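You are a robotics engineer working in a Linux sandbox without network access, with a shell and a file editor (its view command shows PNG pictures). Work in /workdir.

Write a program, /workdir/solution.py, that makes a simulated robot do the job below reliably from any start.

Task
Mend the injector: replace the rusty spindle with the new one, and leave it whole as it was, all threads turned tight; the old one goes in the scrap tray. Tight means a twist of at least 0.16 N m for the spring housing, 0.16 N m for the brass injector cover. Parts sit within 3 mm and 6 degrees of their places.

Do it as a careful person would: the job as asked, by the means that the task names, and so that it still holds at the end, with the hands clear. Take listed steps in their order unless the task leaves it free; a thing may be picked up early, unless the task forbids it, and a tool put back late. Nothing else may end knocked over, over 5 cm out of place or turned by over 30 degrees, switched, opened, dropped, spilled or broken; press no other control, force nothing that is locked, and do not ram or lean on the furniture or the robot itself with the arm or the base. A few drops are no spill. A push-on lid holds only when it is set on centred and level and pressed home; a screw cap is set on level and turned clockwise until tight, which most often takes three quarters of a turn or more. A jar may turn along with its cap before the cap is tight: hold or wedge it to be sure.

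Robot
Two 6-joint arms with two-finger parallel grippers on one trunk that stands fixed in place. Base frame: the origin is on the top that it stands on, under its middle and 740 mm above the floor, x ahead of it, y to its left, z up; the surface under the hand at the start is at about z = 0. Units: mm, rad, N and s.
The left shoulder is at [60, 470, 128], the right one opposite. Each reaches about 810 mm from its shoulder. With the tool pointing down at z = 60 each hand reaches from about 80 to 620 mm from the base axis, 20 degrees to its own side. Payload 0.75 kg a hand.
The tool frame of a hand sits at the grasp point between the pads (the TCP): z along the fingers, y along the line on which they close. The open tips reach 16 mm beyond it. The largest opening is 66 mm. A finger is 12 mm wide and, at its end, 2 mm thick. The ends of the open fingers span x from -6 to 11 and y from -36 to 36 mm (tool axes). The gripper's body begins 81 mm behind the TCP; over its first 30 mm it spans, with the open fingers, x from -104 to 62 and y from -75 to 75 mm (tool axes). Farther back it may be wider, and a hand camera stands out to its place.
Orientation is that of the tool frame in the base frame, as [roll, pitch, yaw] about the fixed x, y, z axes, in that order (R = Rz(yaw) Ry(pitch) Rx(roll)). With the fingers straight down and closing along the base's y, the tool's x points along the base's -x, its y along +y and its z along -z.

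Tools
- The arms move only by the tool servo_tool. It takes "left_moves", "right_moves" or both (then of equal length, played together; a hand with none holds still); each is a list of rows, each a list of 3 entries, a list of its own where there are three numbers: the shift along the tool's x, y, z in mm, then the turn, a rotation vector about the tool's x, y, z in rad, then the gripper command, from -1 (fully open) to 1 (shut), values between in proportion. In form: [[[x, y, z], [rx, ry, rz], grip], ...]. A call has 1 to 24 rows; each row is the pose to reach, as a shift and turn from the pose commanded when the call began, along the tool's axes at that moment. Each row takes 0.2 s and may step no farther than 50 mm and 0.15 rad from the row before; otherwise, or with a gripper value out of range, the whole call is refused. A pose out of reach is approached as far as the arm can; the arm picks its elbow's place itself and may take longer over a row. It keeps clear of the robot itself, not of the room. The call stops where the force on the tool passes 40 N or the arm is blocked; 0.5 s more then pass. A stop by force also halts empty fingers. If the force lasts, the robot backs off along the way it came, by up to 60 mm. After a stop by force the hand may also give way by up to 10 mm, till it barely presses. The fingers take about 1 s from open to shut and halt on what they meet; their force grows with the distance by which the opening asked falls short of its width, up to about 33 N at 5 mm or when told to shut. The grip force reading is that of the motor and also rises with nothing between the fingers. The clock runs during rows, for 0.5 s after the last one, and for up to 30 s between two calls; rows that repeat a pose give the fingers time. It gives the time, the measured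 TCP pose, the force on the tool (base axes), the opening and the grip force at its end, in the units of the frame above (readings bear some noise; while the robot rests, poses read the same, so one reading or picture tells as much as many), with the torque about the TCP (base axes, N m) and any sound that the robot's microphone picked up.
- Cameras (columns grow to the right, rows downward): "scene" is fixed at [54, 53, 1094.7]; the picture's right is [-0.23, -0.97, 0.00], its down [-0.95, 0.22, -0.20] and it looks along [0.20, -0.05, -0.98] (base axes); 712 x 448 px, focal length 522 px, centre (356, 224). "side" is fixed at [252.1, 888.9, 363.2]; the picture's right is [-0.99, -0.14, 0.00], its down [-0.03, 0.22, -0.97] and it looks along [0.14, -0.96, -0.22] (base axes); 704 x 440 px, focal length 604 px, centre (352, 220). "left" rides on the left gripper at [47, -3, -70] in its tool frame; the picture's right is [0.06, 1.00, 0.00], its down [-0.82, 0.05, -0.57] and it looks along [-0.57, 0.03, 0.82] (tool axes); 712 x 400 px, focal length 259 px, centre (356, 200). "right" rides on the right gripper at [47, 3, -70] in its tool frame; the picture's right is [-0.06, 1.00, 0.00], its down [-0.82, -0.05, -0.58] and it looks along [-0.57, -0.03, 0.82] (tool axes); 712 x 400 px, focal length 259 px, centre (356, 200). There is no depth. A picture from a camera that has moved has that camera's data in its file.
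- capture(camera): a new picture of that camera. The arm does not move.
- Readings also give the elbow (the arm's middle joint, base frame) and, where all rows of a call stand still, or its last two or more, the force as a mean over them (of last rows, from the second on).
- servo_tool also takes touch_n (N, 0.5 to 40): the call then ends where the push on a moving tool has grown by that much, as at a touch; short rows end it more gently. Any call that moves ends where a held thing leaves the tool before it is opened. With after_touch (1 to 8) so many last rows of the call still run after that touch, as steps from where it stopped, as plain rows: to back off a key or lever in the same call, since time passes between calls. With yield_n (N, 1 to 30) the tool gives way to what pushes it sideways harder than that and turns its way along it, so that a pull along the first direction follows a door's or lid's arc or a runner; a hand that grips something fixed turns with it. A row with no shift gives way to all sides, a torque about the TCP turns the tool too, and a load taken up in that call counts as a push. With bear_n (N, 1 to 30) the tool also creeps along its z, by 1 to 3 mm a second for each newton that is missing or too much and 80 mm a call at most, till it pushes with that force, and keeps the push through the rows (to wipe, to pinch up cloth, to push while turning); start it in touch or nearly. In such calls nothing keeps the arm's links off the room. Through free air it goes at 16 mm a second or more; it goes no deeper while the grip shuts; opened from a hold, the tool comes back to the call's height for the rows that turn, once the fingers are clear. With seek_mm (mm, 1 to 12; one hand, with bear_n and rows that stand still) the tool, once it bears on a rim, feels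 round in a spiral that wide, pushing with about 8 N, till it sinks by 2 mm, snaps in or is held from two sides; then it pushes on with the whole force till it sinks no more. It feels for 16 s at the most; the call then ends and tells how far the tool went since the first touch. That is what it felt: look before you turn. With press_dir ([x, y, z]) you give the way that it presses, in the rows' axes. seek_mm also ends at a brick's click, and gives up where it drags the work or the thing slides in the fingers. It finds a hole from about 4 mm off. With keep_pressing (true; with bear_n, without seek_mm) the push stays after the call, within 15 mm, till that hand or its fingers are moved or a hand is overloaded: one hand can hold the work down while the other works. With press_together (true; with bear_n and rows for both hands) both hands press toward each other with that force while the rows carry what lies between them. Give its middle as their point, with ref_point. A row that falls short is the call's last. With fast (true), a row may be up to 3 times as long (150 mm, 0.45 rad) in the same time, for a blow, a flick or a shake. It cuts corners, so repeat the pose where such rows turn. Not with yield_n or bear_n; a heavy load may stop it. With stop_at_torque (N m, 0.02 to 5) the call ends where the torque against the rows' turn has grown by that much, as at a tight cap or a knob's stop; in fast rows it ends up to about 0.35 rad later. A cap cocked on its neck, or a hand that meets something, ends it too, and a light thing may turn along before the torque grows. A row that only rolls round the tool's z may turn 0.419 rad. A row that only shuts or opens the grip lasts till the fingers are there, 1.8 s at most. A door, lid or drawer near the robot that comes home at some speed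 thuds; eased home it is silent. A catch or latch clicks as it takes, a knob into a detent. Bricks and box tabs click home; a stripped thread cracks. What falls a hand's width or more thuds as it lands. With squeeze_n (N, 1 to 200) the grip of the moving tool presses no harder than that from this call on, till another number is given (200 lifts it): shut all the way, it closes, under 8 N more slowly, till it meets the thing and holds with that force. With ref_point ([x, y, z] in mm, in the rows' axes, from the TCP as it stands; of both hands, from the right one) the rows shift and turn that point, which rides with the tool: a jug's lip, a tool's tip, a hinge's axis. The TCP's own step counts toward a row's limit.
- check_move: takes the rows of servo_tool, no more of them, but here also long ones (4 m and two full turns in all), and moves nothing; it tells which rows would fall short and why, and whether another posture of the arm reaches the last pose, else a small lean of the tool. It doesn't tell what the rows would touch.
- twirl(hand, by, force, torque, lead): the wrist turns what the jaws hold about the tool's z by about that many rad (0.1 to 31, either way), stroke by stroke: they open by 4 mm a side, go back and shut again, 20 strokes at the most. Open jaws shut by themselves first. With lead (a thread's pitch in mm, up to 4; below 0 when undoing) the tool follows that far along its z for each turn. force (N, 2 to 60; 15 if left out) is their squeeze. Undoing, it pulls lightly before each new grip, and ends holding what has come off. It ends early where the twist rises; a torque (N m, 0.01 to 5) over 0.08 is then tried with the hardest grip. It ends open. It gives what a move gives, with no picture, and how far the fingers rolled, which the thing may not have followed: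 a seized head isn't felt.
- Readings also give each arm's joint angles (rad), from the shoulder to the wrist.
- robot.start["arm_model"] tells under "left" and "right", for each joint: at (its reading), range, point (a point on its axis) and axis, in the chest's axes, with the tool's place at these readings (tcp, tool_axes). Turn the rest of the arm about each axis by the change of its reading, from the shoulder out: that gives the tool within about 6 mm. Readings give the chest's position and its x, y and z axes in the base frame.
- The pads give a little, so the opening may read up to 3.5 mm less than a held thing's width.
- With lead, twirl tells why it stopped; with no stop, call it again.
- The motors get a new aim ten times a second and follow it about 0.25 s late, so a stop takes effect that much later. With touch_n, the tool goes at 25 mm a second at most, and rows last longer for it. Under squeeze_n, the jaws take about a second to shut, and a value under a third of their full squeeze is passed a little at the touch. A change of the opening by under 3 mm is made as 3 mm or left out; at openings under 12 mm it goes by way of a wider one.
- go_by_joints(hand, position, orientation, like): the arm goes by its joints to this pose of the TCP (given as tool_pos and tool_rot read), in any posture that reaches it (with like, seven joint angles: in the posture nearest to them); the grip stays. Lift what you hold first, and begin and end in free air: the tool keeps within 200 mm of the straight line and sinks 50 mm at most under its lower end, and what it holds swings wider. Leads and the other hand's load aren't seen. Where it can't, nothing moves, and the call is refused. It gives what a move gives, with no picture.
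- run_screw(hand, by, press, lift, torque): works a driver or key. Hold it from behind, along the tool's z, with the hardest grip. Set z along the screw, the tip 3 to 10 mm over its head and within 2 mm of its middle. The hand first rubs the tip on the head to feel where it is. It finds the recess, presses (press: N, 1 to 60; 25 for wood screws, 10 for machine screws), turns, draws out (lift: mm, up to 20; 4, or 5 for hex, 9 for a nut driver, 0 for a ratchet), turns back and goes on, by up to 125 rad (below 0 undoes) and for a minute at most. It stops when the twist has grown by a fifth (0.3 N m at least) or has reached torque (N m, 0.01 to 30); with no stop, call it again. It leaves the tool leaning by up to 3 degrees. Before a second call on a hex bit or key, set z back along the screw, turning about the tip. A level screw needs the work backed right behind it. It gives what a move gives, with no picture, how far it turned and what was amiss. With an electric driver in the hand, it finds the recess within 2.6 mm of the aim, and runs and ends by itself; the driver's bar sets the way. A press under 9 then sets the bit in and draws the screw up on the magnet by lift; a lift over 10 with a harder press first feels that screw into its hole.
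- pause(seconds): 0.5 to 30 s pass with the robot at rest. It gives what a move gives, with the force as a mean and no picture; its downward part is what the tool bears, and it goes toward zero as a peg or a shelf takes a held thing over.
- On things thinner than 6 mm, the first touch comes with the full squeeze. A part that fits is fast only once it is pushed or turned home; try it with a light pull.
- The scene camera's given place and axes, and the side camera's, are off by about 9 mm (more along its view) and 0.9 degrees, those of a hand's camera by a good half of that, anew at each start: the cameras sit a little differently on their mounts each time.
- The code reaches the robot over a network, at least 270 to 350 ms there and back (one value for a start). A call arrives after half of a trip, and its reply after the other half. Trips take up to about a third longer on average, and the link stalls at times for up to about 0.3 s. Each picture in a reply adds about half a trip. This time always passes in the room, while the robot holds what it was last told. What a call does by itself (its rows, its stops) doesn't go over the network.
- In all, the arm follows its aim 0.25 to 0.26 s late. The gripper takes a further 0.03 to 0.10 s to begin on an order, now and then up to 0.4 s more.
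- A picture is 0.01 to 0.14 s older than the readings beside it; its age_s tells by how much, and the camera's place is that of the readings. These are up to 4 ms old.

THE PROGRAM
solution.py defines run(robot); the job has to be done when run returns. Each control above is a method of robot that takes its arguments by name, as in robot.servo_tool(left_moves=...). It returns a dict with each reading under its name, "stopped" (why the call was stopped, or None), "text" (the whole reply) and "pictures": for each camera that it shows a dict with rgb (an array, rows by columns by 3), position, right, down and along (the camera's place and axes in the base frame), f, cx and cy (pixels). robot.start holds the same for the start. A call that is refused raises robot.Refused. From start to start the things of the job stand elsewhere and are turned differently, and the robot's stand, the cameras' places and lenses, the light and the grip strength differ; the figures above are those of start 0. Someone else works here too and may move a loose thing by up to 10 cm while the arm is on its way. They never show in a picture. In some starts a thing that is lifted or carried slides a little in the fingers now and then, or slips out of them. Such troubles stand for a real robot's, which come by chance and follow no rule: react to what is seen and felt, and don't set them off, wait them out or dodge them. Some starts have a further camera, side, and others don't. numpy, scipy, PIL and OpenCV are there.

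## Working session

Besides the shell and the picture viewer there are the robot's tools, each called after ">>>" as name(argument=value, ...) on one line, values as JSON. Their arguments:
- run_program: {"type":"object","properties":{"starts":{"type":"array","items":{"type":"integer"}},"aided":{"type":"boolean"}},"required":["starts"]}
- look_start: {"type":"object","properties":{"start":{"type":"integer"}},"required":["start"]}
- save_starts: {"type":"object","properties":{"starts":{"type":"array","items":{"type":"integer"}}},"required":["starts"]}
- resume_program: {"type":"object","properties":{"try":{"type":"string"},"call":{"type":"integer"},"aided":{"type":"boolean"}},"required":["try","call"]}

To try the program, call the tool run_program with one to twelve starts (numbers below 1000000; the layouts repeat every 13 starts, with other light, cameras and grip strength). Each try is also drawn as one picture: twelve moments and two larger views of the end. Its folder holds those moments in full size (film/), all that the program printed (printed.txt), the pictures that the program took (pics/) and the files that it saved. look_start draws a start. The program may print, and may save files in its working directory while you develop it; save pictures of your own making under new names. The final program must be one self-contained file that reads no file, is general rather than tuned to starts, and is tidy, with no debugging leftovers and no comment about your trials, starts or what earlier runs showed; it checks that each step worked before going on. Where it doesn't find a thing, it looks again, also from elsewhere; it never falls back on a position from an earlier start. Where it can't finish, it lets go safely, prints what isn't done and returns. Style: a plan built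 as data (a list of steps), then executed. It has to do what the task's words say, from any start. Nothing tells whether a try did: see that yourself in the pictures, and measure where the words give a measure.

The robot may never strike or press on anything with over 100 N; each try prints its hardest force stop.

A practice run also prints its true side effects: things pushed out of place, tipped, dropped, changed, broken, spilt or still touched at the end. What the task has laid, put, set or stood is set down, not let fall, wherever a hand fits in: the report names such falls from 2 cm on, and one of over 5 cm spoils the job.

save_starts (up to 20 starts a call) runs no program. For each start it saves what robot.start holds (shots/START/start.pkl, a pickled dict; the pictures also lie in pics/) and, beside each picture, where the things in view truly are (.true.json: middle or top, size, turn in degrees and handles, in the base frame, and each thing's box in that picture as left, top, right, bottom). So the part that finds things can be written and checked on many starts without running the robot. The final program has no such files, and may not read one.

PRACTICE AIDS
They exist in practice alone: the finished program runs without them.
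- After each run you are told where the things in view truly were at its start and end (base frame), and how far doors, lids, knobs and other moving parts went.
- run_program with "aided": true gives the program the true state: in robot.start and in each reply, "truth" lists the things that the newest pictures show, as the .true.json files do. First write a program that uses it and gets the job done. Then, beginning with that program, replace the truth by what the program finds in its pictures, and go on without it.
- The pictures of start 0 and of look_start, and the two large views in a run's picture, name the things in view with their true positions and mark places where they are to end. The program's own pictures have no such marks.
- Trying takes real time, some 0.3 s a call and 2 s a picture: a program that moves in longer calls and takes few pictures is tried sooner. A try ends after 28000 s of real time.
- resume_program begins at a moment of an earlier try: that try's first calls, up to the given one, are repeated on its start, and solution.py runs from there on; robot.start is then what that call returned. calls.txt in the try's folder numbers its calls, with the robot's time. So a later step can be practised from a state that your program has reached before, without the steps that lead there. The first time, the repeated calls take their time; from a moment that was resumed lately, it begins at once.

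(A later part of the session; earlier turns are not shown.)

```bash
cd /workdir; cat src/30_arm.py src/40_things.py
```

```text
# ---------------------------------------------------------------- the arm

UPPER_ARM = np.array([59.55, 0.0, 300.0])
FOREARM = 300.0
HAND = 199.75
JOINT_LOW = np.array([-1.334, -1.7, 0.45, -2.9, 0.3, -2.98])
JOINT_HIGH = np.array([1.334, 1.17, 3.0, 2.9, 2.13, 2.98])
LEEWAY = np.array([0.002] + [0.06] * 5)  # how far a command may pass these limits
# How far a joint's command is ahead of the joint while it slides backward or forward.
LAG_BACK = np.array([-2.0, -24.0, -6.5, -3.0, -4.0, -3.0]) * 1e-3
LAG_FORTH = np.array([2.0, 3.0, 6.5, 3.0, 4.0, 3.0]) * 1e-3
FULL_OPENING = 66.0


def arm_frames(q):
    """Elbow, wrist and tool pose for the joint angles q, seen from the shoulder."""
    R = about_z(q[0]) @ about_y(q[1])
    elbow = R @ UPPER_ARM
    R = R @ about_y(q[2])
    wrist = elbow + R[:, 2] * FOREARM
    R = R @ about_z(q[3]) @ about_y(q[4]) @ about_z(q[5])
    return elbow, wrist, Pose(wrist + R[:, 2] * HAND, R)


def joints_for(tool):
    """Joint angles (elbow up, wrist bent forward) for a tool pose seen from the shoulder."""
    wrist = tool.p - tool.axis * HAND
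    upper, crook = length(UPPER_ARM), np.arctan2(UPPER_ARM[0], UPPER_ARM[2])
    cosine = np.clip((wrist @ wrist - upper ** 2 - FOREARM ** 2) / (2 * upper * FOREARM), -1, 1)
    bend = np.arccos(cosine)
    waist = np.arctan2(wrist[1], wrist[0])
    shoulder = (np.arctan2(np.hypot(*wrist[:2]), wrist[2]) - crook
                - np.arctan2(FOREARM * np.sin(bend), upper + FOREARM * cosine))
    M = (about_z(waist) @ about_y(shoulder + bend + crook)).T @ tool.R
    return np.array([waist, shoulder, bend + crook, np.arctan2(M[1, 2], M[0, 2]),
                     np.arccos(np.clip(M[2, 2], -1, 1)), np.arctan2(M[2, 1], -M[2, 0])])


def within_limits(q):
    return bool(np.all((q > JOINT_LOW) & (q < JOINT_HIGH)))


def picture_pose(picture):
    axes = np.array([picture["right"], picture["down"], picture["along"]], float).T
    return Pose(np.array(picture["position"], float), Rotation.from_matrix(axes).as_matrix())


class Arm:
    """One arm.  Poses given to it and taken from it are true ones, as far as it is calibrated."""

    # Expected size of the errors: joint zeros, camera turn, camera shift, base lean, base shift.
    ERROR_SIZES = np.array([0.02] + [0.04] * 4 + [0.02] + [0.01] * 3 + [7.0] * 3 + [0.003] * 2 + [30.0] * 2)
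    TIP = (3, 0, 16)

    def __init__(self, robot, side):
        self.robot, self.side = robot, side
        self.shoulder = np.array(robot.start["chest position"]) + robot.start["arm_model"][side]["point"][1]
        self.errors = np.zeros(len(self.ERROR_SIZES))
        self.wood = None
        self.lag = np.zeros(6)
        self.opening = FULL_OPENING
        self.read(robot.start)
        self.mount = self.read_tool().inverse() @ picture_pose(robot.start["pictures"][side])
        self.shunned = []

    # -- where it is

    def read(self, reply):
        self.reply = reply
        self.q = joints_for(self.read_tool().moved(-self.shoulder))
        self.width = float(reply[self.side + "_grip_width"])

    def read_tool(self):
        return Pose(np.array(self.reply[self.side + "_tool_pos"], float),
                    Rotation.from_euler("xyz", self.reply[self.side + "_tool_rot"]).as_matrix())

    def base(self, errors=None):
        errors = self.errors if errors is None else errors
        return Pose(self.shoulder + [errors[14], errors[15], 0], turn([errors[12], errors[13], 0]))

    def tool_at(self, q, errors=None):
        errors = self.errors if errors is None else errors
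        return self.base(errors) @ arm_frames(q + errors[:6])[2]

    def camera_at(self, q, errors=None):
        errors = self.errors if errors is None else errors
        return self.tool_at(q, errors) @ Pose(self.mount.p + errors[9:12], turn(errors[6:9]) @ self.mount.R)

    @property
    def tool(self):
        return self.tool_at(self.q)

    def joints(self, tool):
        return joints_for(self.base().inverse() @ tool) - self.errors[:6]

    def faces(self, point):
        """Whether a point is roughly within its sweep."""
        x, y, _ = point - self.shoulder
        return np.hypot(x, y) < 750 and abs(np.arctan2(y, x)) < JOINT_HIGH[0] + 0.35

    def posture(self, q):
        """The tool pose for joint angles of the left arm; the right arm mirrors them."""
        return self.tool_at(q * np.sign(self.shoulder[1]) ** np.array([1, 0, 0, 1, 0, 1]))

    def twist(self):
        """The torque read about the tool's z."""
        return float(np.array(self.reply[self.side + "_wrist_torque"]) @ self.tool.axis)

    def look(self):
        picture = self.robot.capture(camera=self.side)["pictures"][self.side]
        q = joints_for((picture_pose(picture) @ self.mount.inverse()).moved(-self.shoulder))
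        view = View(picture, self.camera_at(q))
        view.arm, view.q, view.tool = self, q, self.tool_at(q)
        view.hide_fingers(self.width)
        return view

    # -- moving

    def send(self, aims, free=True, **options):
        """Command a run of joint angles.  In free air the lag is known to stay within its band."""
        start = self.q + self.lag
        origin = arm_frames(start)[2].inverse()
        grip = float(np.clip(1 - 2 * self.opening / FULL_OPENING, -1, 1))
        aims = np.clip(aims, JOINT_LOW - LEEWAY, JOINT_HIGH + LEEWAY)
        poses = [origin @ arm_frames(aim)[2] for aim in aims]
        turns = [turn_of(pose.R) for pose in poses]
        rows = [[pose.p.tolist(), vector.tolist(), grip] for pose, vector in zip(poses, turns)]
        self.read(self.robot.servo_tool(**{self.side + "_moves": rows}, **options))
        stopped = self.reply["stopped"]
        self.lag = aims[-1] - self.q
        if stopped:
            self.lag = np.zeros(6)
        elif free:
            self.lag = np.clip(self.lag, LAG_BACK, LAG_FORTH)
        return stopped

    def follow(self, path, pace, free=True):
        """Run along a path of joint angles at up to pace mm a row, leading each joint by its friction."""
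        path = np.vstack([self.q, path])
        poses = [arm_frames(q)[2] for q in path]
        gaps = [max(length(b.p - a.p), 300 * length(turn_of(a.R.T @ b.R)), 1e-6)
                for a, b in zip(poses, poses[1:])]
        way = np.r_[0, np.cumsum(gaps)]
        count = int(np.ceil(way[-1] / pace))
        marks = np.arange(1, count + 1) * way[-1] / count
        if count > 2:
            marks = np.r_[marks[0] / 3, marks[:-1], way[-1] - marks[0] / 3, way[-1]]
        points = np.array([np.interp(marks, way, column) for column in path.T]).T
        for chunk in np.array_split(points, -(-len(points) // 24)):
            lag, last, aims = self.lag, self.q, []
            moving = np.abs(chunk - self.q).max(0) > 4e-4
            for q in chunk:
                ahead = np.where(q > last, LAG_FORTH, LAG_BACK)
                lag = np.where(moving, lag + np.clip(400 * np.abs(q - last), 0, 1) * (ahead - lag), lag)
                aims.append(q + lag)
                last = q
            stopped = self.send(self.thinned(aims), free)
            if stopped:
                raise Trouble(f"the {self.side} arm was stopped: {stopped}")
            if free and length(arm_frames(self.q)[2].p - arm_frames(last)[2].p) > 30:
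                raise Trouble(f"the {self.side} arm fell short")

    def thinned(self, aims):
        """The aims, with a halfway point before the first if that is too long a step."""
        step = arm_frames(self.q + self.lag)[2].inverse() @ arm_frames(aims[0])[2]
        if len(aims) < 24 and (length(step.p) > 40 or length(turn_of(step.R)) > 0.12):
            return [(self.q + self.lag + aims[0]) / 2] + aims
        return aims

    def line(self, start, goal):
        """Joint angles along the straight line between two tool poses."""
        vector = turn_of(goal.R @ start.R.T)
        count = int(max(length(goal.p - start.p) / 12, length(vector) / 0.08)) + 1
        return np.array([self.joints(Pose(start.p + (goal.p - start.p) * k, turn(vector * k) @ start.R))
                         for k in np.arange(1, count + 1) / count])

    def glide(self, goal, pace=12, free=True):
        path = self.line(self.tool, goal)
        if np.abs(np.diff(np.vstack([self.q, path]), axis=0)).max() > 0.5:
            raise Trouble(f"the {self.side} arm cannot go straight there")
        self.follow(path, pace, free)

    def settle(self, goal, point=(0, 0, 16), across=0.6, along=1.2, lean=0.015, tries=7):
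        """Nudge single joints till a point of the tool (in its frame) is where the goal pose has it."""
        target = goal.outer(point)
        scale = np.array([across, across, along, lean, lean, 0.05])

        def miss(q):
            tool = self.tool_at(q)
            return np.r_[target - tool.outer(point), turn_of(goal.R @ tool.R.T)] / scale

        for _ in range(tries):
            error = miss(self.q)
            if length(error[:2]) < 1 and np.abs(error[2:]).max() < 1:
                return True
            effect = np.array([error - miss(self.q + 1e-3 * e) for e in np.eye(6)]).T / 1e-3
            options = []
            for chosen in itertools.product([False, True], repeat=6):
                chosen = np.array(chosen)
                if chosen.any():
                    step = np.zeros(6)
                    step[chosen] = np.linalg.lstsq(effect[:, chosen], error, rcond=None)[0]
                    slack = np.where(step > 0, LAG_FORTH, LAG_BACK) - self.lag
                    scatter = chosen * (1.2e-3 + 0.1 * np.abs(slack)) * length(effect.T)
                    options.append((np.sum((error - effect @ step) ** 2) + np.sum(scatter ** 2),
                                    step + chosen * slack))
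            change = min(options, key=lambda option: option[0])[1]
            count = int(np.abs(change).max() / 0.03) + 2
            if count > 12:
                raise Trouble(f"the {self.side} hand is too far from its place")
            if self.send([self.q + self.lag + change * (k + 1) / count for k in range(count)]):
                raise Trouble(f"the {self.side} arm was stopped: {self.reply['stopped']}")
        return length(miss(self.q)[:3]) < 2

    def lower(self, goal, pace):
        """Go down to a pose at which the load comes to rest, and on while the joints' friction holds the hand up."""
        beyond = 3.0
        for _ in range(3):
            before = self.tool.p[2]
            self.glide(goal.moved(-beyond * EZ), pace, free=False)
            short = self.tool.p[2] - goal.p[2]
            if short < 1.5 or before - self.tool.p[2] < 0.7:
                break
            beyond += min(short, 8)

    def relax(self):
        """Stop pressing on whatever the hand touches."""
        self.send([self.q + (LAG_BACK + LAG_FORTH) / 4] * 2, free=False)

    def grip(self, opening):
        self.opening = min(opening, FULL_OPENING)
        self.send([self.q + self.lag] * 2, free=False)

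    def roll(self, angle, step=0.3, **options):
        """Turn the last joint alone to an angle; tells why it stopped short, if it did."""
        start = self.q + self.lag
        count = min(int(abs(angle - start[5]) / step) + 1, 24)
        return self.send(np.linspace(start, np.r_[start[:5], angle], count + 1)[1:], free=False, **options)



# ---------------------------------------------------------------- the things

PLAY, TIGHT_PLAY = 14.0, 7.0  # how much wider than a part the fingers open

# Tints: weights of redness and blueness against the bench's wood, and the range over which the tint sets in.
PALE, LIGHT_WOOD, BLUE = (-1, 1, 0.3, 0.48), (-1, 1, 0.2, 0.34), (-1, 1, 0.75, 1.0)
RED, RUST, BRASS, BRONZE = (1, 0, 0.3, 0.45), (1, 0, 0.08, 0.22), (0, -1, 0.1, 0.35), (1, -1, 0.1, 0.3)


def rectangle(a, b, z, cut):
    """The four edges of a level rectangle with half sides a and b, without its corners."""
    return ([((cut - a, side * b, z), (a - cut, side * b, z)) for side in (1, -1)]
            + [((side * a, cut - b, z), (side * a, b - cut, z)) for side in (1, -1)])


def yawed(pose, count, span=2 * np.pi):
    return [standing(0, 0, yaw=span * k / count) @ pose for k in range(count)]


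@dataclass(eq=False)
class Thing:
    """Its outline, its convex pieces, the points (core) that show its tint, and the ways it rests at the origin."""
    name: str
    shape: Shape
    pieces: list
    tint: tuple
    core: np.ndarray
    rests: list
    cell: float
    height: float

    def middle(self, pose):
        return pose.outer([0, 0, self.height / 2])


@dataclass(eq=False)
class Grip:
    """A way to hold a part: its pose and the point between the pads in the tool frame, its width there, the
    fingers' opening round it, and how ill it is liked."""
    hold: Pose
    pad: np.ndarray
    width: float
    opening: float
    handicap: float


class Part(Thing):
    """A round part of the injector, with its foot at the origin.

    seat is the foot's height when the part is in place and mouth the height where it starts to go on.  It is
    taken with one of the points pads of the tool at one of the heights holds, best the first.  It lies with its
    middle at the height lying[0], tipped by the angle lying[1].  If threaded, it is knurled between two heights."""

    def __init__(self, name, drums, rims, tint, seat, mouth, pads, holds, lying, knurl=()):
        height, widest = max(z for z, _ in rims), max(radius for _, _, radius in drums)
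        core = [[0, 0, z] for low, high, _ in drums for z in np.linspace(low, high, 3)]
        core += [point for low, high, radius in drums if radius > 6
                 for point in ring(0.75 * radius, (low + high) / 2, count=5)]
        tipped = about_y(-lying[1])
        super().__init__(name, Shape(widest / 11, drums, [(0, 0, z, radius) for z, radius in rims]),
                         [drum(radius, low, high) for low, high, radius in drums], tint, np.array(core),
                         [standing(0, 0)] + yawed(Pose(lying[0] * EZ - tipped[:, 2] * height / 2, tipped), 24),
                         max(2.5, widest / 4.5), height)
        self.seat, self.mouth, self.pads, self.holds = seat, mouth, pads, holds
        self.threaded, self.plain_ring, self.stands_firm = bool(knurl), len(drums) == 1, drums[0][2] > widest / 2
        self.knurl = np.array([ring(widest, z, count=180) for z in np.linspace(*knurl, 6)]) if knurl else None
        self.leanings = [pose for tip in (1.1, 2.2) for pose in yawed(self.resting(np.zeros(3), about_y(tip)), 8)]
        ways = itertools.product(spread(2.55, 0.15), (PLAY, TIGHT_PLAY), pads, holds + (None,) * self.plain_ring)
        self.grips = sorted(itertools.starmap(self.grip, ways), key=lambda grip: grip.handicap)

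    def diameter(self, z):
        return 2 * max(radius for low, high, radius in self.shape.drums if low <= z <= high)

    def skin(self):
        """Points all over it."""
        return np.vstack([ring(share * radius, z, count=count) for low, high, radius in self.shape.drums
                          for z in np.linspace(low, high, 4) for share, count in ((0, 1), (1, 8))])

    def grip(self, slant, play, pad, height):
        """The grip at a height, with the part's axis slanting from the fingers; without a height, by its ends."""
        R, handicap = DOWN @ about_y(-slant), 1.5 * (PLAY - play) + 8 * self.pads.index(pad)
        if height is None:
            R, height, width = R @ about_y(np.pi / 2) @ turn(EX * np.pi / 2), self.height / 2, self.height
            handicap += 12 + abs(slant)
        else:
            width, lever = self.diameter(height), self.threaded * abs((height - self.height / 2) * np.sin(slant))
            end_on, foot_unseen = np.exp(-((slant - 0.55) / 0.33) ** 2), max(-slant - 0.9, 0)
            handicap += 2 * self.holds.index(height) + 4 * abs(slant) + 4 * end_on + 5 * foot_unseen + 0.5 * lever
        return Grip(Pose(pad - R[:, 2] * height, R), np.array(pad), width, min(width + play, FULL_OPENING), handicap)

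    def flipped(self, pose):
        return pose @ Pose(self.height * EZ, DOWN)

    def resting(self, place, R):
        """Its pose with the axes R when it touches the level of a place, with its middle over the place."""
        lowest = (np.vstack(self.pieces) @ R[2]).min()
        return Pose(np.r_[place[:2] - R[:2, 2] * self.height / 2, place[2] - lowest], R)


STAND = Thing(
    "injector",
    Shape(2.5, [(61, 72, 23.6), (74, 82, 20.1), (84, 90.5, 13.8)],
          [(0, 0, 93.8, 5.6), (0, 0, 90.4, 3.3), (0, 0, 92.4, 13.7), (0, 0, 82, 20), (0, 0, 73.5, 20.2)]
          + [(x, 0, 66, 7) for x in (-42, 42)] + [(x, y, 14, 5.4) for x in (-62, 62) for y in (-37, 37)],
          rectangle(70, 44.6, 10, 4) + rectangle(56, 23.1, 61, 17)),
    [grid((-70, 70), (-45, 45), (0, 14)), grid((-56, 56), (-23, 23), (0, 66)), grid((-9, 9), (-50, 50), (52, 70)),
     drum(23.6, 60, 73), drum(20, 70, 84), drum(13.8, 80, 94)],
    RUST, grid((-50, -20, 20, 50), (-37, 37), [10]), yawed(standing(0, 0), 24, np.pi), 4.0, 94)
TRAY = Thing(
    "scrap tray", Shape(3, edges=rectangle(64.5, 49.5, 24.2, 10)),
    [grid((x - 3, x + 3), (-50, 50), (0, 28)) for x in (-62, 62)]
    + [grid((-65, 65), (y - 3, y + 3), (0, 28)) for y in (-47, 47)] + [grid((-65, 65), (-50, 50), (0, 4))],
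    RED, grid((-52, 0, 52), (-37, 0, 37), [15]), yawed(standing(0, 0), 24, np.pi), 4.0, 28)
BLOCK = Thing(
    "spindle block", Shape(3, circles=[(x, 0, 30, 4) for x in (-25, 25)], edges=rectangle(55, 25, 29.5, 3)),
    [grid((-55, 55), (-25, 25), (0, 30))],
    LIGHT_WOOD, grid((-48, -12, 12, 48), (-18, 18), [30]), yawed(standing(0, 0), 24, np.pi), 4.0, 30)
LEAFLET = Thing(
    "leaflet",
    Shape(8, edges=[((-210, y, z), (210, y, z)) for y, z in ((-96, 4), (57, 265))]
          + [((x, -96, 4), (x, 57, 265)) for x in (-210, 210)]),
    [np.array([(x, y, z) for x in (-210, 210) for y, z in ((-98, 0), (55, 266), (62, 266), (97, 0))])],
    PALE, np.array([(x, -96 + 153 * k, 265 * k) for x in (-195, -100, 0, 100, 195) for k in (0.06, 0.35, 0.65, 0.94)]),
    yawed(standing(0, 0), 90), 8.0, 265)
TRAY_FLOOR = 4.0
# Places on the tray's floor and on the stand's plate where a part can come to rest.
LEDGES = {TRAY: grid(spread(48, 3), spread(33, 3), [TRAY_FLOOR]), STAND: grid(spread(66, 3), spread(42, 3), [10])}
THREAD_LENGTH, THREAD_TURNS = 5.0, 3.0

WIDE_PAD, TIP_PAD = (0, 0, 3), (3, 0, 11.5)
COVER = Part("brass injector cover", [(1, 56, 23.9), (56, 77, 24.2)], [(1, 21), (1, 23.9), (77, 24), (80, 21.7)],
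             BRASS, 74, 148, (WIDE_PAD, TIP_PAD), (61, 46), (24, np.pi / 2), knurl=(59, 75))
HOUSING = Part("spring housing", [(1.5, 61, 18.1), (61, 64, 15.6)], [(1.5, 15), (1.5, 18), (61, 18.2), (64, 15.6)],
               PALE, 84, 141, (WIDE_PAD, TIP_PAD), (47, 36), (18, np.pi / 2), knurl=(49, 60))
COLLAR = Part("bronze spring collar", [(0.8, 9.4, 10.6)], [(1, 5.4), (0.8, 10.5), (10, 10.6), (9.2, 5.4)],
              BRONZE, 130, 139, (TIP_PAD,), (7.5, 5.5), (10.6, np.pi / 2))
SPRING = Part("blue pressure spring", [(1.6, 22.8, 9.7)], [(1.8, 6.1), (1.6, 9.6), (23.4, 9.7), (22.6, 6.1)],
              BLUE, 105, 139, (TIP_PAD,), (12.5,), (9.7, np.pi / 2))
RUSTY_SPINDLE, NEW_SPINDLE = (
    Part(name, [(1, 30, 3), (30.5, 40.5, 10), (40.5, 73, 4.9)],
         [(1, 2.8), (30.5, 10), (40.5, 10), (41, 4.9), (73, 4.9), (75, 3.3)],
         tint, 64, 94, (TIP_PAD,), (54, 62, 69, 37, 20, 8), (10.4, 1.728))
    for name, tint in (("rusty spindle", RUST), ("new spindle", PALE)))

INJECTOR_PARTS = (RUSTY_SPINDLE, SPRING, COLLAR, HOUSING, COVER)

# The robot's own trunk and arm bases.
ROBOT_PIECES = [drum(72, 0, 60), drum(60, 60, 120), np.vstack([ring(50, 120), ring(50, 640, x=-200)])] + [
    piece for y in (470, -470) for piece in (drum(120, 0, 25, 60, y), drum(70, 0, 170, 60, y))]
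```

```bash
cd /workdir; cat src/50_find.py src/60_space.py
```

```text
# ---------------------------------------------------------------- finding things

LIKELY, SEEN, SURE, CERTAIN = 0.38, 0.45, 0.53, 0.6  # how much of an outline has to lie on edges


def is_upright(pose):
    return pose.axis[2] > 0.9


def is_lying(pose):
    return abs(pose.axis[2]) <= 0.9


def is_toppled(part, pose):
    return part.stands_firm and not is_upright(pose)


def fit_resting(thing, pose, views, solids, slack, rounds=7):
    """Fit a thing that rests near the given pose, within about slack mm."""
    size = length(thing.shape.points - [0, 0, thing.height / 2]).max()
    freedom = [slack, slack, 0.7 if len(views) > 1 else 0.1, 0, 0, 0]
    if is_lying(pose):
        freedom[4:] = 0.02 * (len(views) > 1), slack / size
    elif not isinstance(thing, Part):
        freedom[5] = slack / size
    frame = Pose(thing.middle(pose), about_z(np.arctan2(pose.axis[1], pose.axis[0])))
    return fit_outline(thing.shape, pose, views, solids, frame, freedom, rounds)


def tint_shown(thing, pose, views, solids):
    """The share of the thing's core that has its tint in the views."""
    places = pose.outer(thing.core)
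    shown = weight = 0.0
    for view in views:
        pixels = view.project(places)
        free = sample(view.clear, pixels) * ~solids.hide(places, view.camera.p)
        shown, weight = shown + free @ view.tinted(thing.tint, sample(view.rgb, pixels)), weight + free.sum()
    return shown / (weight + 1)


def is_possible(thing, pose, solids):
    """A part cannot be inside another thing, unless it is up on the injector."""
    middle = thing.middle(pose)
    return not isinstance(thing, Part) or middle[2] > 60 or solids.distance(middle) > 0


def tinted_poses(thing, rests, views, solids, centre, radius, count=30):
    """Resting poses around a centre where the views agree best on the thing's tint."""
    size, corner = (int(2 * radius / thing.cell),) * 2, np.asarray(centre[:2], float) - radius
    images = [np.uint8(np.dstack([view.tinted(thing.tint, view.rgb), view.clear])
                       * (50 + 150 * view.uncovered(solids, 0))[..., None]) for view in views]
    layers, found = {}, []
    for rest in rests:
        score = 0
        for x, y, z in np.round(rest.outer(thing.core) / thing.cell).astype(int):
            if z not in layers:
                total = sum(view.plan_view(image * view.uncovered(solids, z * thing.cell)[..., None],
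                                           corner, size, thing.cell, z * thing.cell) / np.float32(200)
                            for view, image in zip(views, images))
                layers[z] = total[..., 0] / (total[..., 1] + 0.5)
            score = score + np.roll(layers[z], (-y, -x), (0, 1)) / len(thing.core)
        score = cv2.blur(score, (3, 3))
        score -= cv2.blur(score, (31, 31))
        peaks = np.argwhere((score == cv2.dilate(score, np.ones((7, 7)))) & (score > 0.04))
        found += [(score[v, u], rest.moved(np.r_[corner + thing.cell * np.array([u, v]), 0])) for v, u in peaks]
    chosen = []
    for _, pose in sorted(found, key=lambda item: -item[0]):
        alike = [other for other in chosen if length(thing.middle(pose) - thing.middle(other)) < 8 * thing.cell]
        if (len(alike) < 6 and all(length(turn_of(pose.R @ other.R.T)) > 0.4 for other in alike)
                and is_possible(thing, pose, solids)):
            chosen.append(pose)
        if len(chosen) == count:
            break
    return chosen


def edged_poses(thing, views, solids, places, count=4):
    """Resting poses at the places whose outlines lie best on the edges in the nearest views."""
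    middle = places.mean(0)
    nearest = sorted(views, key=lambda view: length(view.camera.p - middle))[:4]
    found = []
    for rest in thing.rests:
        score, extent = np.zeros(len(places)), 20
        for view in nearest:
            points, _, normals = traced(thing.shape, rest.moved(middle), view, solids)
            some = slice(None, None, len(points) // 50 + 1)
            pixels = view.project(rest.outer(points[some]) + places[:, None])
            score += view.edge_strength(pixels, normals[some], 2.0).sum(1)
            extent += pixels.shape[1]
        found.append((score.max() / extent, rest.moved(places[score.argmax()])))
    return [pose for _, pose in sorted(found, key=lambda item: -item[0])[:count]]


def best_of(thing, guesses, views, solids):
    """How well the views show a thing near one of the guesses, and its pose there."""
    def merit(fit):
        tinted = min(1.0, 0.4 + 3 * tint_shown(thing, fit.pose, views, solids))
        return fit.evidence * tinted * is_possible(thing, fit.pose, solids)

    fits = []
    for pose in guesses:
        clearest = sorted(views, key=lambda view: -len(traced(thing.shape, pose, view, solids)[0])
                          / length(view.camera.p - pose.p))
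        fits.append(fit_resting(thing, pose, clearest[:4], solids, 1.5 * thing.cell, rounds=3))
    fits = [fit_resting(thing, fit.pose, views, solids, thing.cell) for fit in sorted(fits, key=merit)[-3:]]
    trace("search", thing.name, [(thing.middle(f.pose).round().tolist(), round(f.support, 2), round(float(merit(f)), 2)) for f in fits])
    return max(((merit(fit), fit.pose) for fit in fits), key=lambda item: item[0], default=(0.0, None))


def knurl_shown(part, pose, views, solids):
    """How ribbed the views show the band of a threaded part that should be knurled."""
    band, ribs = pose.outer(part.knurl), [0.0]
    normals = unit(part.knurl[0] * [1, 1, 0]) @ pose.R.T
    for view in views:
        pixels = view.project(band)
        shades = np.log(sample(view.rgb, pixels).mean((0, 2)) + 25)
        seen = (sample(view.clear, pixels) * ~solids.hide(band, view.camera.p)).all(0)
        seen &= (normals * unit(view.camera.p - band[0])).sum(1) > 0.2
        bends = np.abs(2 * shades - np.roll(shades, 2) - np.roll(shades, -2))
        ribs += list(bends[np.roll(seen, 5) & np.roll(seen, -5)])
    return np.median(ribs)


def bare_places(views, centre, radius=400, cell=2.0):
    """Points around a centre with bare bench all round them: only there do two views show the same grain."""
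    size, corner = (int(2 * radius / cell),) * 2, np.asarray(centre[:2], float) - radius
    grains = []
    for view in views:
        grey = np.log(cv2.cvtColor(view.rgb, cv2.COLOR_RGB2GRAY) + np.float32(20))
        flat = view.plan_view(cv2.GaussianBlur(grey, (0, 0), 0.7), corner, size, cell)
        grain = cv2.GaussianBlur(flat, (0, 0), 1.0) - cv2.GaussianBlur(flat, (0, 0), 4.0)
        usable = cv2.erode(view.plan_view(view.clear, corner, size, cell), np.ones((17, 17)))
        grains.append((view.camera.p, grain, usable / np.sqrt(cv2.blur(grain * grain, (13, 13)) + 1e-5)))
    agreement = np.zeros(size, np.float32)
    for (eye_a, grain_a, weight_a), (eye_b, grain_b, weight_b) in itertools.combinations(grains, 2):
        if length(eye_a - eye_b) > 80:
            agreement = np.maximum(agreement, cv2.blur(grain_a * grain_b, (13, 13)) * weight_a * weight_b)
    room = cv2.distanceTransform(cv2.medianBlur((agreement > 0.75).astype(np.uint8), 7), cv2.DIST_L2, 5) * cell
    rows, columns = np.nonzero(room[::5, ::5] > 25)
    return np.c_[corner + 5 * cell * np.c_[columns, rows], np.zeros(len(rows))], room[::5, ::5][rows, columns]



# ---------------------------------------------------------------- room for the hand

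TRAVEL_FLOOR = 80.0  # no loose thing is taller
TRAVEL_ROOM = 15.0
FELT = 4.0  # the last of a held part's way down, which is not planned but felt
YAWS = np.arange(24) * np.pi / 12
ROLLS = spread(0.6, 0.2)
REACH = 620.0
EASY = 23.0  # a move that costs more is better made in two

# Balls (x, y, z, radius) round the gripper's rail, its two camera housings and the wrist, in the tool frame.
BODY_BALLS = ([(x, y, -92, 20) for x in (-20, 20) for y in (-64, -32, 0, 32, 64)]
              + [(48, 0, -86, 24), (42, 0, -115, 26), (-55, 0, -110, 30)]
              + [(x, y, z, 30) for x, z in ((-95, -125), (-75, -155)) for y in (-15, 15)]
              + [(0, 0, z, 45) for z in (-130, -165, -200)])


def hand_balls(opening):
    finger = [(x, y, 16.5 - 58.5 * k, 0.5) for k in np.linspace(0, 1, 10)
              for x in np.linspace(-2 - 28 * k, 8 + 12 * k, 4) for y in (0, 2.5 + 12.5 * k)]
    finger = np.array(finger + [(x, 12, -62, 20) for x in (-14, 10)]) + [0, opening / 2, 0, 0]
    return np.vstack([finger, finger * [1, -1, 1, 1], BODY_BALLS])


def spins(pose, rolls=(0,)):
    """Poses of a round part that look like the given one.  Where it lies, their y axes are level but for a roll."""
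    if not is_lying(pose):
        return [Pose(pose.p, about_z(yaw) if is_upright(pose) else about_z(yaw) @ DOWN) for yaw in YAWS]
    side = unit(np.cross(EZ, pose.axis))
    return [Pose(pose.p, np.c_[np.cross(y, pose.axis), y, pose.axis] @ about_z(roll))
            for y in (side, -side) for roll in rolls]


class Space:
    """Where an arm can be among the solids, with its fingers at an opening and a load (points, tool frame)."""

    def __init__(self, arm, solids, opening, load=()):
        self.arm, self.solids = arm, solids
        self.balls = np.vstack([hand_balls(opening)] + [np.r_[point, 0] for point in load])

    def clearances(self, q):
        """How far each ball of the hand and the arm is from the solids, and how far from the bench."""
        elbow, wrist, tool = arm_frames(q + self.arm.errors[:6])
        links = np.vstack([0.65 * elbow, 0.82 * elbow, np.linspace(elbow, wrist, 8)])
        centres = self.arm.base().outer(np.vstack([tool.outer(self.balls[:, :3]), links]))
        return np.array([self.solids.distance(centres), centres[:, 2]]) - np.r_[self.balls[:, 3], [45] * len(links)]

    def room(self, q, floor=0.0):
        """The least clearance from the solids and from a level floor."""
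        return (self.clearances(q).min(1) - [0, floor]).min()

    def blind(self, q, point):
        return self.solids.hide(point[None], self.arm.camera_at(q).p)[0]

    @staticmethod
    def strain(q):
        """How awkward a posture is."""
        tightness = np.maximum(0.3 - np.minimum(q - JOINT_LOW, JOINT_HIGH - q), 0).sum()
        return 5 * tightness + 3 * max(1.2 - q[2], 0) + abs(q[3]) + 3 * max(0.8 - q[4], 0) + 0.5 * abs(q[5])

    def cost(self, tool):
        """How awkward, crowded and blind it is to come straight down to a tool pose; infinite if it cannot be done."""
        postures, crowding = [], 0.0
        for rise in (0, 20, 45, 90):
            postures.append(self.arm.joints(tool.moved(EZ * rise)))
            if not within_limits(postures[-1]):
                return np.inf
            clearances = self.clearances(postures[-1])
            if clearances.min() < 0:
                return np.inf
            crowding = max(crowding, np.log1p(np.exp(-clearances / 4).sum(1)).sum())
        troubles = sum(1 + (length(turn_of(tool.R @ other.R.T)) < 0.5)
                       for other in self.arm.shunned if length(tool.p - other.p) < 20)
        leeway = np.minimum(postures - JOINT_LOW, JOINT_HIGH - postures).min()
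        return (self.strain(postures[0]) + 3 * np.exp(-leeway / 0.03) + 20 * abs(tool.R[2, 1]) + 2 * crowding
                + 4 * self.blind(postures[0], tool.p) + 2 * troubles)

    def above(self, tool):
        """The lowest pose straight above a tool pose that has room to travel."""
        best, most = tool, -np.inf
        for rise in range(0, 220, 5):
            q = self.arm.joints(tool.moved(EZ * rise))
            if rise and not within_limits(q):
                break
            room = self.room(q, TRAVEL_FLOOR)
            if room > most + 0.5:
                best, most = tool.moved(EZ * rise), room
            if room >= TRAVEL_ROOM:
                break
        return best

    def route(self, goal):
        """Joint angles from here to a tool pose, or None.  The shoulder lifts the hand as far as the way needs."""
        start, end = self.arm.q, self.arm.joints(goal)
        best, most = None, 4.0
        for lift in np.outer([0, 0.05, 0.1, 0.17, 0.25, 0.35, 0.5], np.eye(6)[1]):
            across = np.linspace(start - lift, end - lift, 20)
            room = min(self.room(q, TRAVEL_FLOOR) for q in across)
            if room > most:
                best, most = np.vstack([across, end]), room
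            if room > TRAVEL_ROOM - 4:
                break
        return best if within_limits(end) else None

    def viewpoints(self, target, height, count, lean_cost):
        """Tool poses, with the fingertips no lower than a height, that show a point from different sides."""
        options = []
        for yaw, lean, rise in itertools.product(YAWS, (0, -0.45, 0.45, -0.9, 0.9), (0, 35, 80)):
            R = about_z(yaw) @ about_y(lean) @ DOWN
            tool = Pose(target - R[:, 2] * (16 + (height + rise - target[2]) / np.cos(lean)), R)
            q = self.arm.joints(tool)
            near = length(tool.p - self.arm.shoulder) < REACH
            if near and within_limits(q) and self.room(q, TRAVEL_FLOOR) > TRAVEL_ROOM - 2:
                cost = 8 * self.strain(q) + 1.5 * rise + lean_cost * lean ** 2 + 150 * self.blind(q, target)
                options.append((self.arm.camera_at(q).p, cost, tool))
        chosen = []
        while options and len(chosen) < count:
            merits = [min([length(eye - other) for other, _, _ in chosen], default=0) - cost
                      for eye, cost, _ in options]
            chosen.append(options.pop(int(np.argmax(merits))))
        return sorted((tool for _, _, tool in chosen), key=lambda tool: self.arm.joints(tool)[5])


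class Station:
    """The poses that a part may have at one end of a move, and what it costs an arm to be within a slack above."""

    def __init__(self, arm, solids, poses, slack=0.0):
        self.arm, self.solids, self.poses, self.slack = arm, solids, poses, slack
        self.known = {}

    def costs(self, grip):
        if grip not in self.known:
            space, tool = Space(self.arm, self.solids, grip.opening), grip.hold.inverse()
            self.known[grip] = [space.cost(pose.moved(self.slack * EZ) @ tool) for pose in self.poses]
        return self.known[grip]

    def cost(self, grip):
        return min(self.costs(grip))

    def pose(self, grip):
        return self.poses[np.argmin(self.costs(grip))]


def best_grip(grips, first, second, limit=np.inf):
    """The least cost under a limit of moving a part between two stations, and the grip for that."""
    least, best = np.inf, None
    for grip in grips:
        if grip.handicap < limit and grip.handicap + first.cost(grip) < limit:
            cost = grip.handicap + first.cost(grip) + second.cost(grip)
            if cost < limit:
                least, limit, best = cost, cost, grip
    return least, best
```

```bash
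cd /workdir; cat src/80_job.py; cat dev/log.py dev/drop.py dev/sum.sh dev/t24.py
```

```text
# ---------------------------------------------------------------- the steps of the job

SEATED = 2.5  # a part this near its seat sits on it
STROKE = 1.5  # the wrist turns this far either way
# Twists beyond the friction of the wrist, in N m: where the strokes end, what is aimed at, and what will do.
STOP_TWIST, FULL_TWIST, LEAST_TWIST = 0.2, 0.33, 0.2


class Job(Bench):
    """Each step can be begun again from wherever a trouble has left it."""

    def find_injector(self):
        for arm in self.arms:
            self.use(arm)
            views, centre = self.survey_views, np.array([300, 0.25 * arm.shoulder[1]])
            for thing in (LEAFLET, TRAY):
                self.search(thing, views, centre, 550)
            solids = self.solids(STAND, COVER)
            guesses = tinted_poses(COVER, [standing(0, 0, COVER.seat)], views, solids, centre, 550, 12)
            guesses += [standing(*pose.p[:2], COVER.seat)
                        for pose in tinted_poses(STAND, STAND.rests, views, solids, centre, 550, 3)]
            merit, cover = best_of(COVER, guesses, views, solids)
            if merit > LIKELY:
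                self.poses[COVER] = cover
                guesses = [rest.moved(cover.p * [1, 1, 0]) for rest in STAND.rests]
                merit, stand = best_of(STAND, guesses, views, self.solids(STAND))
                if merit > LIKELY:
                    self.poses[STAND] = stand
                    self.search(BLOCK, views, centre, 550)
                    return
        for arm in self.arms:
            arm.wood = None
        self.survey_views = []
        raise Trouble("the injector is nowhere to be seen")

    def survey(self):
        """Refine the working arm's calibration round the injector, and map what is there."""
        centre = self.poses[STAND].p
        self.arms.sort(key=lambda arm: length(arm.shoulder - centre))
        self.use(self.arms[0])
        views = [view for view in self.survey_views if view.arm is self.arm]
        views += self.look_around(centre + 60 * EZ, 180, 7, 50)
        for yaw in YAWS[::8]:
            views += self.look_around(centre + 140 * heading(yaw + 1.5), 105, 1)
        if not calibrate(self.arm, views):
            raise Trouble("the close views of the bench do not agree")
        self.survey_views = views
        for thing in list(self.poses):
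            if not self.refit(thing, views, 4):
                self.search(thing, views, centre, 550)
        for thing in (LEAFLET, TRAY, BLOCK, NEW_SPINDLE):
            if thing not in self.poses:
                self.search(thing, views, centre * [1, 0.5, 0], 330)
        for part in INJECTOR_PARTS:
            self.poses[part] = self.seat(part, part.seat)
        self.bare = bare_places(views, centre)

    def lay_ready(self, part):
        """Make sure that a new part lies where the working arm can take it to its seat."""
        self.bring_near(part, spins(self.seat(part)), self.arms[0], INJECTOR_PARTS)
        self.use(self.arms[0])
        self.inspect(part)

    # -- threads

    def ready_to_turn(self, part):
        """Bring the fingers round a threaded part; tells the grip and the wrist angles that bound a stroke."""
        arm, grip = self.arms[0], part.grips[0]
        self.use(arm)
        self.inspect(part)
        pad = self.poses[part].outer([0, 0, part.holds[0]])
        x, y, _ = pad - arm.shoulder
        leans = [about_z(np.arctan2(y, x)) @ turn(EX * lean) @ DOWN for lean in sorted(spread(0.13, 0.005), key=abs)]
        tools = [Pose(pad - R @ grip.pad, R) for R in leans]
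        tool = next((tool for tool in tools if within_limits(arm.joints(tool) * [1.002, 1, 1, 1, 1, 1])), None)
        if not tool:
            raise Trouble(f"the {part.name} is out of reach")
        self.reach_round(part, tool, grip)
        space = Space(arm, self.solids(part), grip.opening)
        blocked = [angle for angle in spread(STROKE, 0.25) if space.room(np.r_[arm.q[:5], angle]) < 0]
        low = max([-STROKE] + [angle + 0.25 for angle in blocked if angle < 0])
        high = min([STROKE] + [angle - 0.25 for angle in blocked if angle >= 0])
        if high - low < 0.5:
            raise Trouble(f"the hand has no room to turn the {part.name}")
        return grip, low, high

    def unscrew(self, part):
        """Undo a threaded part stroke by stroke, till a light pull lifts it off."""
        grip, low, high = self.ready_to_turn(part)
        arm, turned, needed = self.arm, 0.0, 2 * np.pi * THREAD_TURNS
        while turned < 2 * needed:
            arm.roll(high)
            self.close_on(part, grip)
            stopped = arm.roll(low, **({"stop_at_torque": 0.4} if turned else {}))
            turned += max(high - arm.q[5], 0.5)
            trace("stroke", turned, stopped, arm.twist(), arm.tool.p)
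            if stopped or turned > needed + 0.3:
                before = arm.tool
                arm.glide(before.moved(20 * EZ), 4, free=False)
                trace("pull", arm.tool.p - before.p)
                if arm.tool.p[2] > before.p[2] + 6:
                    self.hold(part, replace(grip, hold=grip.hold.moved(-THREAD_LENGTH * EZ)))
                    self.rise()
                    return self.measure()
                arm.glide(before, 4, free=False)
            arm.grip(grip.opening)
        raise Trouble(f"the {part.name} does not come off")

    def draw_tight(self, high, friction):
        """Turn on in small steps till the twist is full; tells whether the thread has taken enough."""
        arm, twists = self.arm, [0.0, 0.0]
        while arm.q[5] < high and twists[-1] < FULL_TWIST and len(twists) < 40:
            arm.roll(arm.q[5] + arm.lag[5] + 0.025)
            twists.append(-arm.twist() - friction)
            trace("snug", arm.q[5], arm.lag[5], twists[-1])
        return sorted(twists)[-2] > LEAST_TWIST

    def tighten(self, part):
        """Screw a part down stroke by stroke till it stops, then draw it up tight."""
        self.find(part)
        if self.part or not self.on_injector(part):
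            self.fit(part)
        grip, low, high = self.ready_to_turn(part)
        arm, turned, stopped, tight, frictions = self.arm, 0.0, None, False, [0.1]
        while not tight and turned < 4 * np.pi * THREAD_TURNS:
            arm.roll(low)
            self.close_on(part, grip)
            if stopped:
                stopped, tight = None, self.draw_tight(high, np.median(frictions))
            else:
                stopped = arm.roll(high, 0.15, stop_at_torque=STOP_TWIST)
                frictions += [] if stopped else [-arm.twist()]
            turned += max(arm.q[5] - low, 1.0)
            trace("stroke", turned, stopped, arm.twist(), arm.tool.p)
            arm.grip(grip.opening)
        self.rise()
        if not tight:
            self.take(part, spins(self.seat(part)))
            raise Trouble(f"the thread of the {part.name} does not take")
        self.poses[part] = self.seat(part, part.seat)
        self.inspect(part)
        if abs(self.poses[part].p[2] - part.seat) > 2.5:
            raise Trouble(f"the {part.name} is not screwed home")

    # -- parts off and on

    def set_aside(self, part):
        """Take a part off the injector and stand it on a free place."""
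        self.find(part)
        if not self.part and self.on_injector(part):
            self.use(self.arms[0])
            if part.threaded:
                self.unscrew(part)
            else:
                self.take(part, self.parking(part, part.grips[0]))
        if self.part:
            self.park()

    def tray_poses(self, part):
        floor = np.r_[self.poses[TRAY].p[:2], TRAY_FLOOR]
        return [part.resting(floor, about_z(yaw) @ about_y(tip)) for yaw in YAWS for tip in (-1.2, 1.2)]

    def in_tray(self, part):
        return np.all(np.abs(self.poses[TRAY].inner(part.middle(self.poses[part]))) < [59, 44, 28])

    def draw_out(self, part):
        """Take a part that is to be scrapped off the injector."""
        self.find(TRAY)
        self.find(part)
        if not self.part and self.on_injector(part):
            self.fetch(part, self.tray_poses(part), self.arms)

    def scrap(self, part):
        """Lay a part in the scrap tray."""
        self.find(TRAY)
        self.find(part)
        if self.part or not self.in_tray(part):
            self.fetch(part, self.tray_poses(part), self.arms)
            self.inspect(TRAY)
            self.set_down(self.tray_poses(part), TRAY)
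            self.lose(part)
            if not self.search(part, self.inspect(TRAY), self.last_seen[part], 150) or not self.in_tray(part):
                raise Trouble(f"the {part.name} is not in the tray")

    def fit(self, part):
        """Slide a part onto the injector's axis till it rests on its seat."""
        seat = self.seat(part)
        self.find(part)
        if self.part or length(self.poses[part].p - seat.p) > SEATED:
            self.fetch(part, spins(seat), self.arms[:1])
            self.slide_on(part, self.carry(spins(seat)))
        self.inspect(part)
        if length(self.poses[part].p - seat.p) > SEATED:
            raise Trouble(f"the {part.name} does not sit on its seat")

    def slide_on(self, part, seat):
        arm, rest = self.arm, seat.p[2]

        def at(height):
            return self.tool_for(seat.moved((height - rest) * EZ))

        arm.glide(at(part.mouth + 7), 6)
        self.measure()
        arm.settle(at(part.mouth + 3), self.grip.hold.p)
        trace("aligned", part.name, arm.tool.outer(self.grip.hold.p) - seat.p)
        if length((arm.tool.outer(self.grip.hold.p) - seat.p)[:2]) > 2.5:
            raise Trouble(f"the {part.name} cannot be lined up with its seat")
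        for height in np.arange(rest + 7, part.mouth - 3, 10)[::-1]:
            arm.glide(at(height), 2, free=False)
            trace("  want", height, arm.tool.outer(self.grip.hold.p) - seat.p * [1, 1, 0])
            if arm.tool.p[2] > at(height).p[2] + 8:
                break
            last = height < rest + 8
            arm.settle(at(height), self.grip.hold.p, across=0.6 if last and part.threaded else 1.4, along=4.0, lean=0.03, tries=3)
        else:
            arm.lower(at(rest), 2)
        self.measure()
        pose = self.poses[part]
        trace("inserted", part.name, pose.p - seat.p, pose.axis)
        if pose.p[2] > min(rest + 8, part.mouth - 4) or length(part.middle(pose) - part.middle(seat)) > 9:
            raise Trouble(f"the {part.name} did not slide on")
        self.let_go()
        self.poses[part] = seat
        self.rise()

    # -- getting clear

    def get_clear(self):
        """After a trouble: free the fingers unless they carry a part, lift the hand, and shun what it was after."""
        if self.aim:
            self.arm.shunned.append(self.aim)
            self.aim = None
        self.arm.grip(self.arm.opening)
        self.drop_if_gone()
        if not self.part and self.arm.opening == 0:
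            self.arm.grip(self.arm.width + PLAY)
        self.rise()

    def empty_hand(self):
        self.get_clear()
        if self.part:
            self.park()


# ---------------------------------------------------------------- the plan

@dataclass
class Step:
    """A step of the plan.  The steps after a vital one cannot be done without it."""
    title: str
    action: callable
    things: tuple = ()
    vital: bool = True


PLAN = [
    Step("find the injector", Job.find_injector),
    Step("survey the bench round it", Job.survey),
    Step("lay the new spindle ready", Job.lay_ready, (NEW_SPINDLE,)),
    Step("unscrew the cover and set it aside", Job.set_aside, (COVER,)),
    Step("unscrew the spring housing and set it aside", Job.set_aside, (HOUSING,)),
    Step("set the collar aside", Job.set_aside, (COLLAR,)),
    Step("set the spring aside", Job.set_aside, (SPRING,)),
    Step("draw the rusty spindle out", Job.draw_out, (RUSTY_SPINDLE,)),
    Step("lay the rusty spindle in the scrap tray", Job.scrap, (RUSTY_SPINDLE,), vital=False),
    Step("fit the new spindle", Job.fit, (NEW_SPINDLE,)),
    Step("fit the spring", Job.fit, (SPRING,)),
    Step("fit the collar", Job.fit, (COLLAR,)),
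    Step("fit the spring housing", Job.fit, (HOUSING,)),
    Step("tighten the spring housing", Job.tighten, (HOUSING,)),
    Step("fit the cover", Job.fit, (COVER,)),
    Step("tighten the cover", Job.tighten, (COVER,)),
]
LET_GO = Step("put down what the hand holds", Job.empty_hand)
WITHDRAW = Step("withdraw the hand", Job.go_home)
ATTEMPTS = 10


def run(robot):
    job = Job(robot)

    def done(step):
        for attempt in range(ATTEMPTS):
            try:
                trace("==", step.title, attempt, job.arm.reply["clock"])
                if attempt:
                    job.get_clear()
                step.action(job, *step.things)
                return True
            except Exception as trouble:
                print(f"Trouble in the step '{step.title}': {trouble}")
        return False

    undone = []
    for index, step in enumerate(PLAN):
        if not done(step):
            undone.append(step)
            if not done(LET_GO) or step.vital:
                undone += PLAN[index + 1:]
                break
    if not done(WITHDRAW):
        undone.append(WITHDRAW)
    print("Not done: " + "; ".join(step.title for step in undone) if undone else "The injector is mended.")


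# ---- dev logging
VIEWS=[]; _T={}; _TAG=['']; _LOG=open('log.txt','w')
def trace(*a):
    s=' '.join([('%.2f'%x if isinstance(x,float) else str(x)) for x in a])
    if a[0]=='==': _TAG[0]=a[1]
    if a[0] in ('aligned','inserted','closed','down') and a[1] in _T:
        t=_T[a[1]]; s+=' | true %s tilt %s'%(np.array(t['centre'])-_T.get('axis',0),t['tilt'])
    _LOG.write(s+'\n'); _LOG.flush()
_print=print
def print(*a):
    import sys,traceback
    _print(*a); trace('!!',*a); e=sys.exc_info()[1]
    if e is not None and not isinstance(e,Trouble): trace('!! BUG',traceback.format_exc().replace('\n','\n!! '))
def TRUTH(reply): return {t['name']:t for t in reply.get('truth',[]) if 'centre' in t and t['name'] not in ('carton','wax tin')}
_read=Arm.read
def _rd(self,reply):
    _read(self,reply)
    T=TRUTH(reply)
    if 'axis' not in _T and COVER.name in T: _T['axis']=np.array(T[COVER.name]['centre'])*[1,1,0]
    job=_JOB[0] if _JOB else None
    for n,t in T.items():
        if n in _T and length(np.array(t['centre'])-_T[n]['centre'])>3 and not (job and job.part and job.part.name==n):
            trace('   ~moved',reply['clock'],n,_T[n]['centre'],'->',t['centre'],t['tilt'],'tool',self.tool.p)
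        _T[n]=t
    ex=[l for l in reply.get('text','').split('\n') if l and not l.startswith(('right','chest','left','clock'))]
    F=reply.get(self.side+'_ft_force')
    if F is not None and length(np.array(F))>25: trace('   ~force',reply['clock'],F,self.tool.p)
    if reply.get('stopped') or any('sound' in l or 'heard' in l for l in ex): trace('   ~reply',reply.get('clock'),reply.get('stopped'),ex)
Arm.read=_rd
_look=Arm.look
def _lk(self):
    v=_look(self); J=_JOB[0]
    VIEWS.append(dict(tag=_TAG[0],rgb=cv2.imencode('.jpg',v.rgb,[1,97,cv2.IMWRITE_JPEG_SAMPLING_FACTOR,cv2.IMWRITE_JPEG_SAMPLING_FACTOR_444])[1],f=v.f,q=v.q,w=self.width,truth=dict(_T),clock=self.reply['clock'],
        poses={t.name:(p.p,p.R) for t,p in J.poses.items()},held=None if not J.part else (J.part.name,J.grip.hold.p,J.grip.hold.R),side=self.side))
    trace('   [view %d]'%(len(VIEWS)-1))
    return v
Arm.look=_lk
_JOB=[]; _init=Job.__init__
def _in(self,robot): _init(self,robot); _JOB.append(self)
Job.__init__=_in
_run=run
def run(robot):
    try: _run(robot)
    finally:
        import resource
        trace('end',_JOB[0].arm.reply['clock'],_time.time()-_T0,'cpu',_time.process_time(),'MB',resource.getrusage(0).ru_maxrss//1024)
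        for d in VIEWS:
            a=[a for a in _JOB[0].arms if a.side==d['side']][0]; c,t=a.camera_at(d['q']),a.tool_at(d['q'])
            d.update(cam=(c.p,c.R),tool=(t.p,t.R),wood=a.wood,errors=a.errors)
        _pickle.dump(VIEWS,open('views.pkl','wb'))
cv2.setNumThreads(1)
import ctypes as _ct
    for _n in ('scipy_openblas_set_num_threads64_','scipy_openblas_set_num_threads'):
        if hasattr(_ct.CDLL(_l),_n): getattr(_ct.CDLL(_l),_n)(1)

# ---- forced drops
_travel=Bench.travel; _DROP={}
def _tr(self,goal):
    if 'rng' not in _DROP: _DROP['rng']=np.random.default_rng(int(abs(self.arm.robot.start['pictures']['scene']['position'][0])*1000)+int(self.arm.robot.start['pictures']['scene']['rgb'].sum())+_SEED)
    rng=_DROP['rng']; key=(_TAG[0])
    if self.part and key not in _DROP and self.aim is not None and length(goal.p[:2]-self.aim.p[:2])<1:
        _DROP[key]=1
        if rng.random()<_P:
            self.rise(); path=self.space().route(goal); k=int(rng.integers(1,len(path)))
            self.arm.follow(path[:k],20)
            trace('   ~DROP',self.part.name,self.arm.tool.p)
            self.arm.grip(self.grip.width+12); self.arm.opening=0
            raise Trouble('forced drop')
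    return _travel(self,goal)
Bench.travel=_tr
_P=0.3; _SEED=0
#!/bin/bash
for d in "$@"; do echo "######## $d"; grep -a "^== .* [1-9] [0-9.]*$\|~\|^!!\|^end" /workdir/runs/$d/log.txt | grep -v "torque grew" | cut -c1-${W:-190}; done
from t0 import *
cv2.setNumThreads(1)
LOG=[]
sol.trace=lambda *a:LOG.append(a)
n=k=0; rng=np.random.default_rng(0); res={}
for run in sys.argv[1:]:
    D=pickle.load(open(rundir(run)+'/views.pkl','rb'))
    for i,d in enumerate(D):
        if not d['held'] or d['w']>60 or d['w']<3: continue
        part=THINGS[d['held'][0]]
        if part.name not in d['truth']: continue
        v=mkview(d); j=jobat(v); j.arm.look=lambda:v; LOG.clear()
        h=j.hold_seen(); n+=1
        sw=[a for a in LOG if a[0]=='swung']
        dz=None if h is None else (part.middle(v.tool@h)[2]-d['truth'][part.name]['centre'][2]).round()
        if sw:
            k+=1
            tl=None if h is None else np.degrees(np.arccos((v.tool@h).axis[2])).round()
            if sw[0][3][1]>0.6 and sw[0][3][0]>sw[0][2]+0.1 or h is None or abs(dz)>4: print(run[-11:],i,part.name,'true',d['truth'][part.name]['tilt'],'got',tl,dz,'s %.2f ev %.2f'%sw[0][1:3],'best',sw[0][3],flush=True)
        elif abs(dz)>4.5 and d["truth"][part.name]["tilt"]<30: print("DZ",run[-11:],i,part.name,dz,LOG[-1][4])
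        elif rng.random()<0.08:
            s=rng.uniform(8,24)*min(1,part.height/50); j.grip.hold=j.first_hold=v.tool.inverse()@(v.tool@h).moved(s*EZ); LOG.clear(); h2=j.hold_seen()
            e=99 if h2 is None else length(h2.p-h.p); res.setdefault(part.name,[]).append((round(s),round(e),LOG[-1][4][0]) if e>2.5 else 0)
print(n,k)
for a,b in res.items(): print(a,len(b),[x for x in b if x])
```

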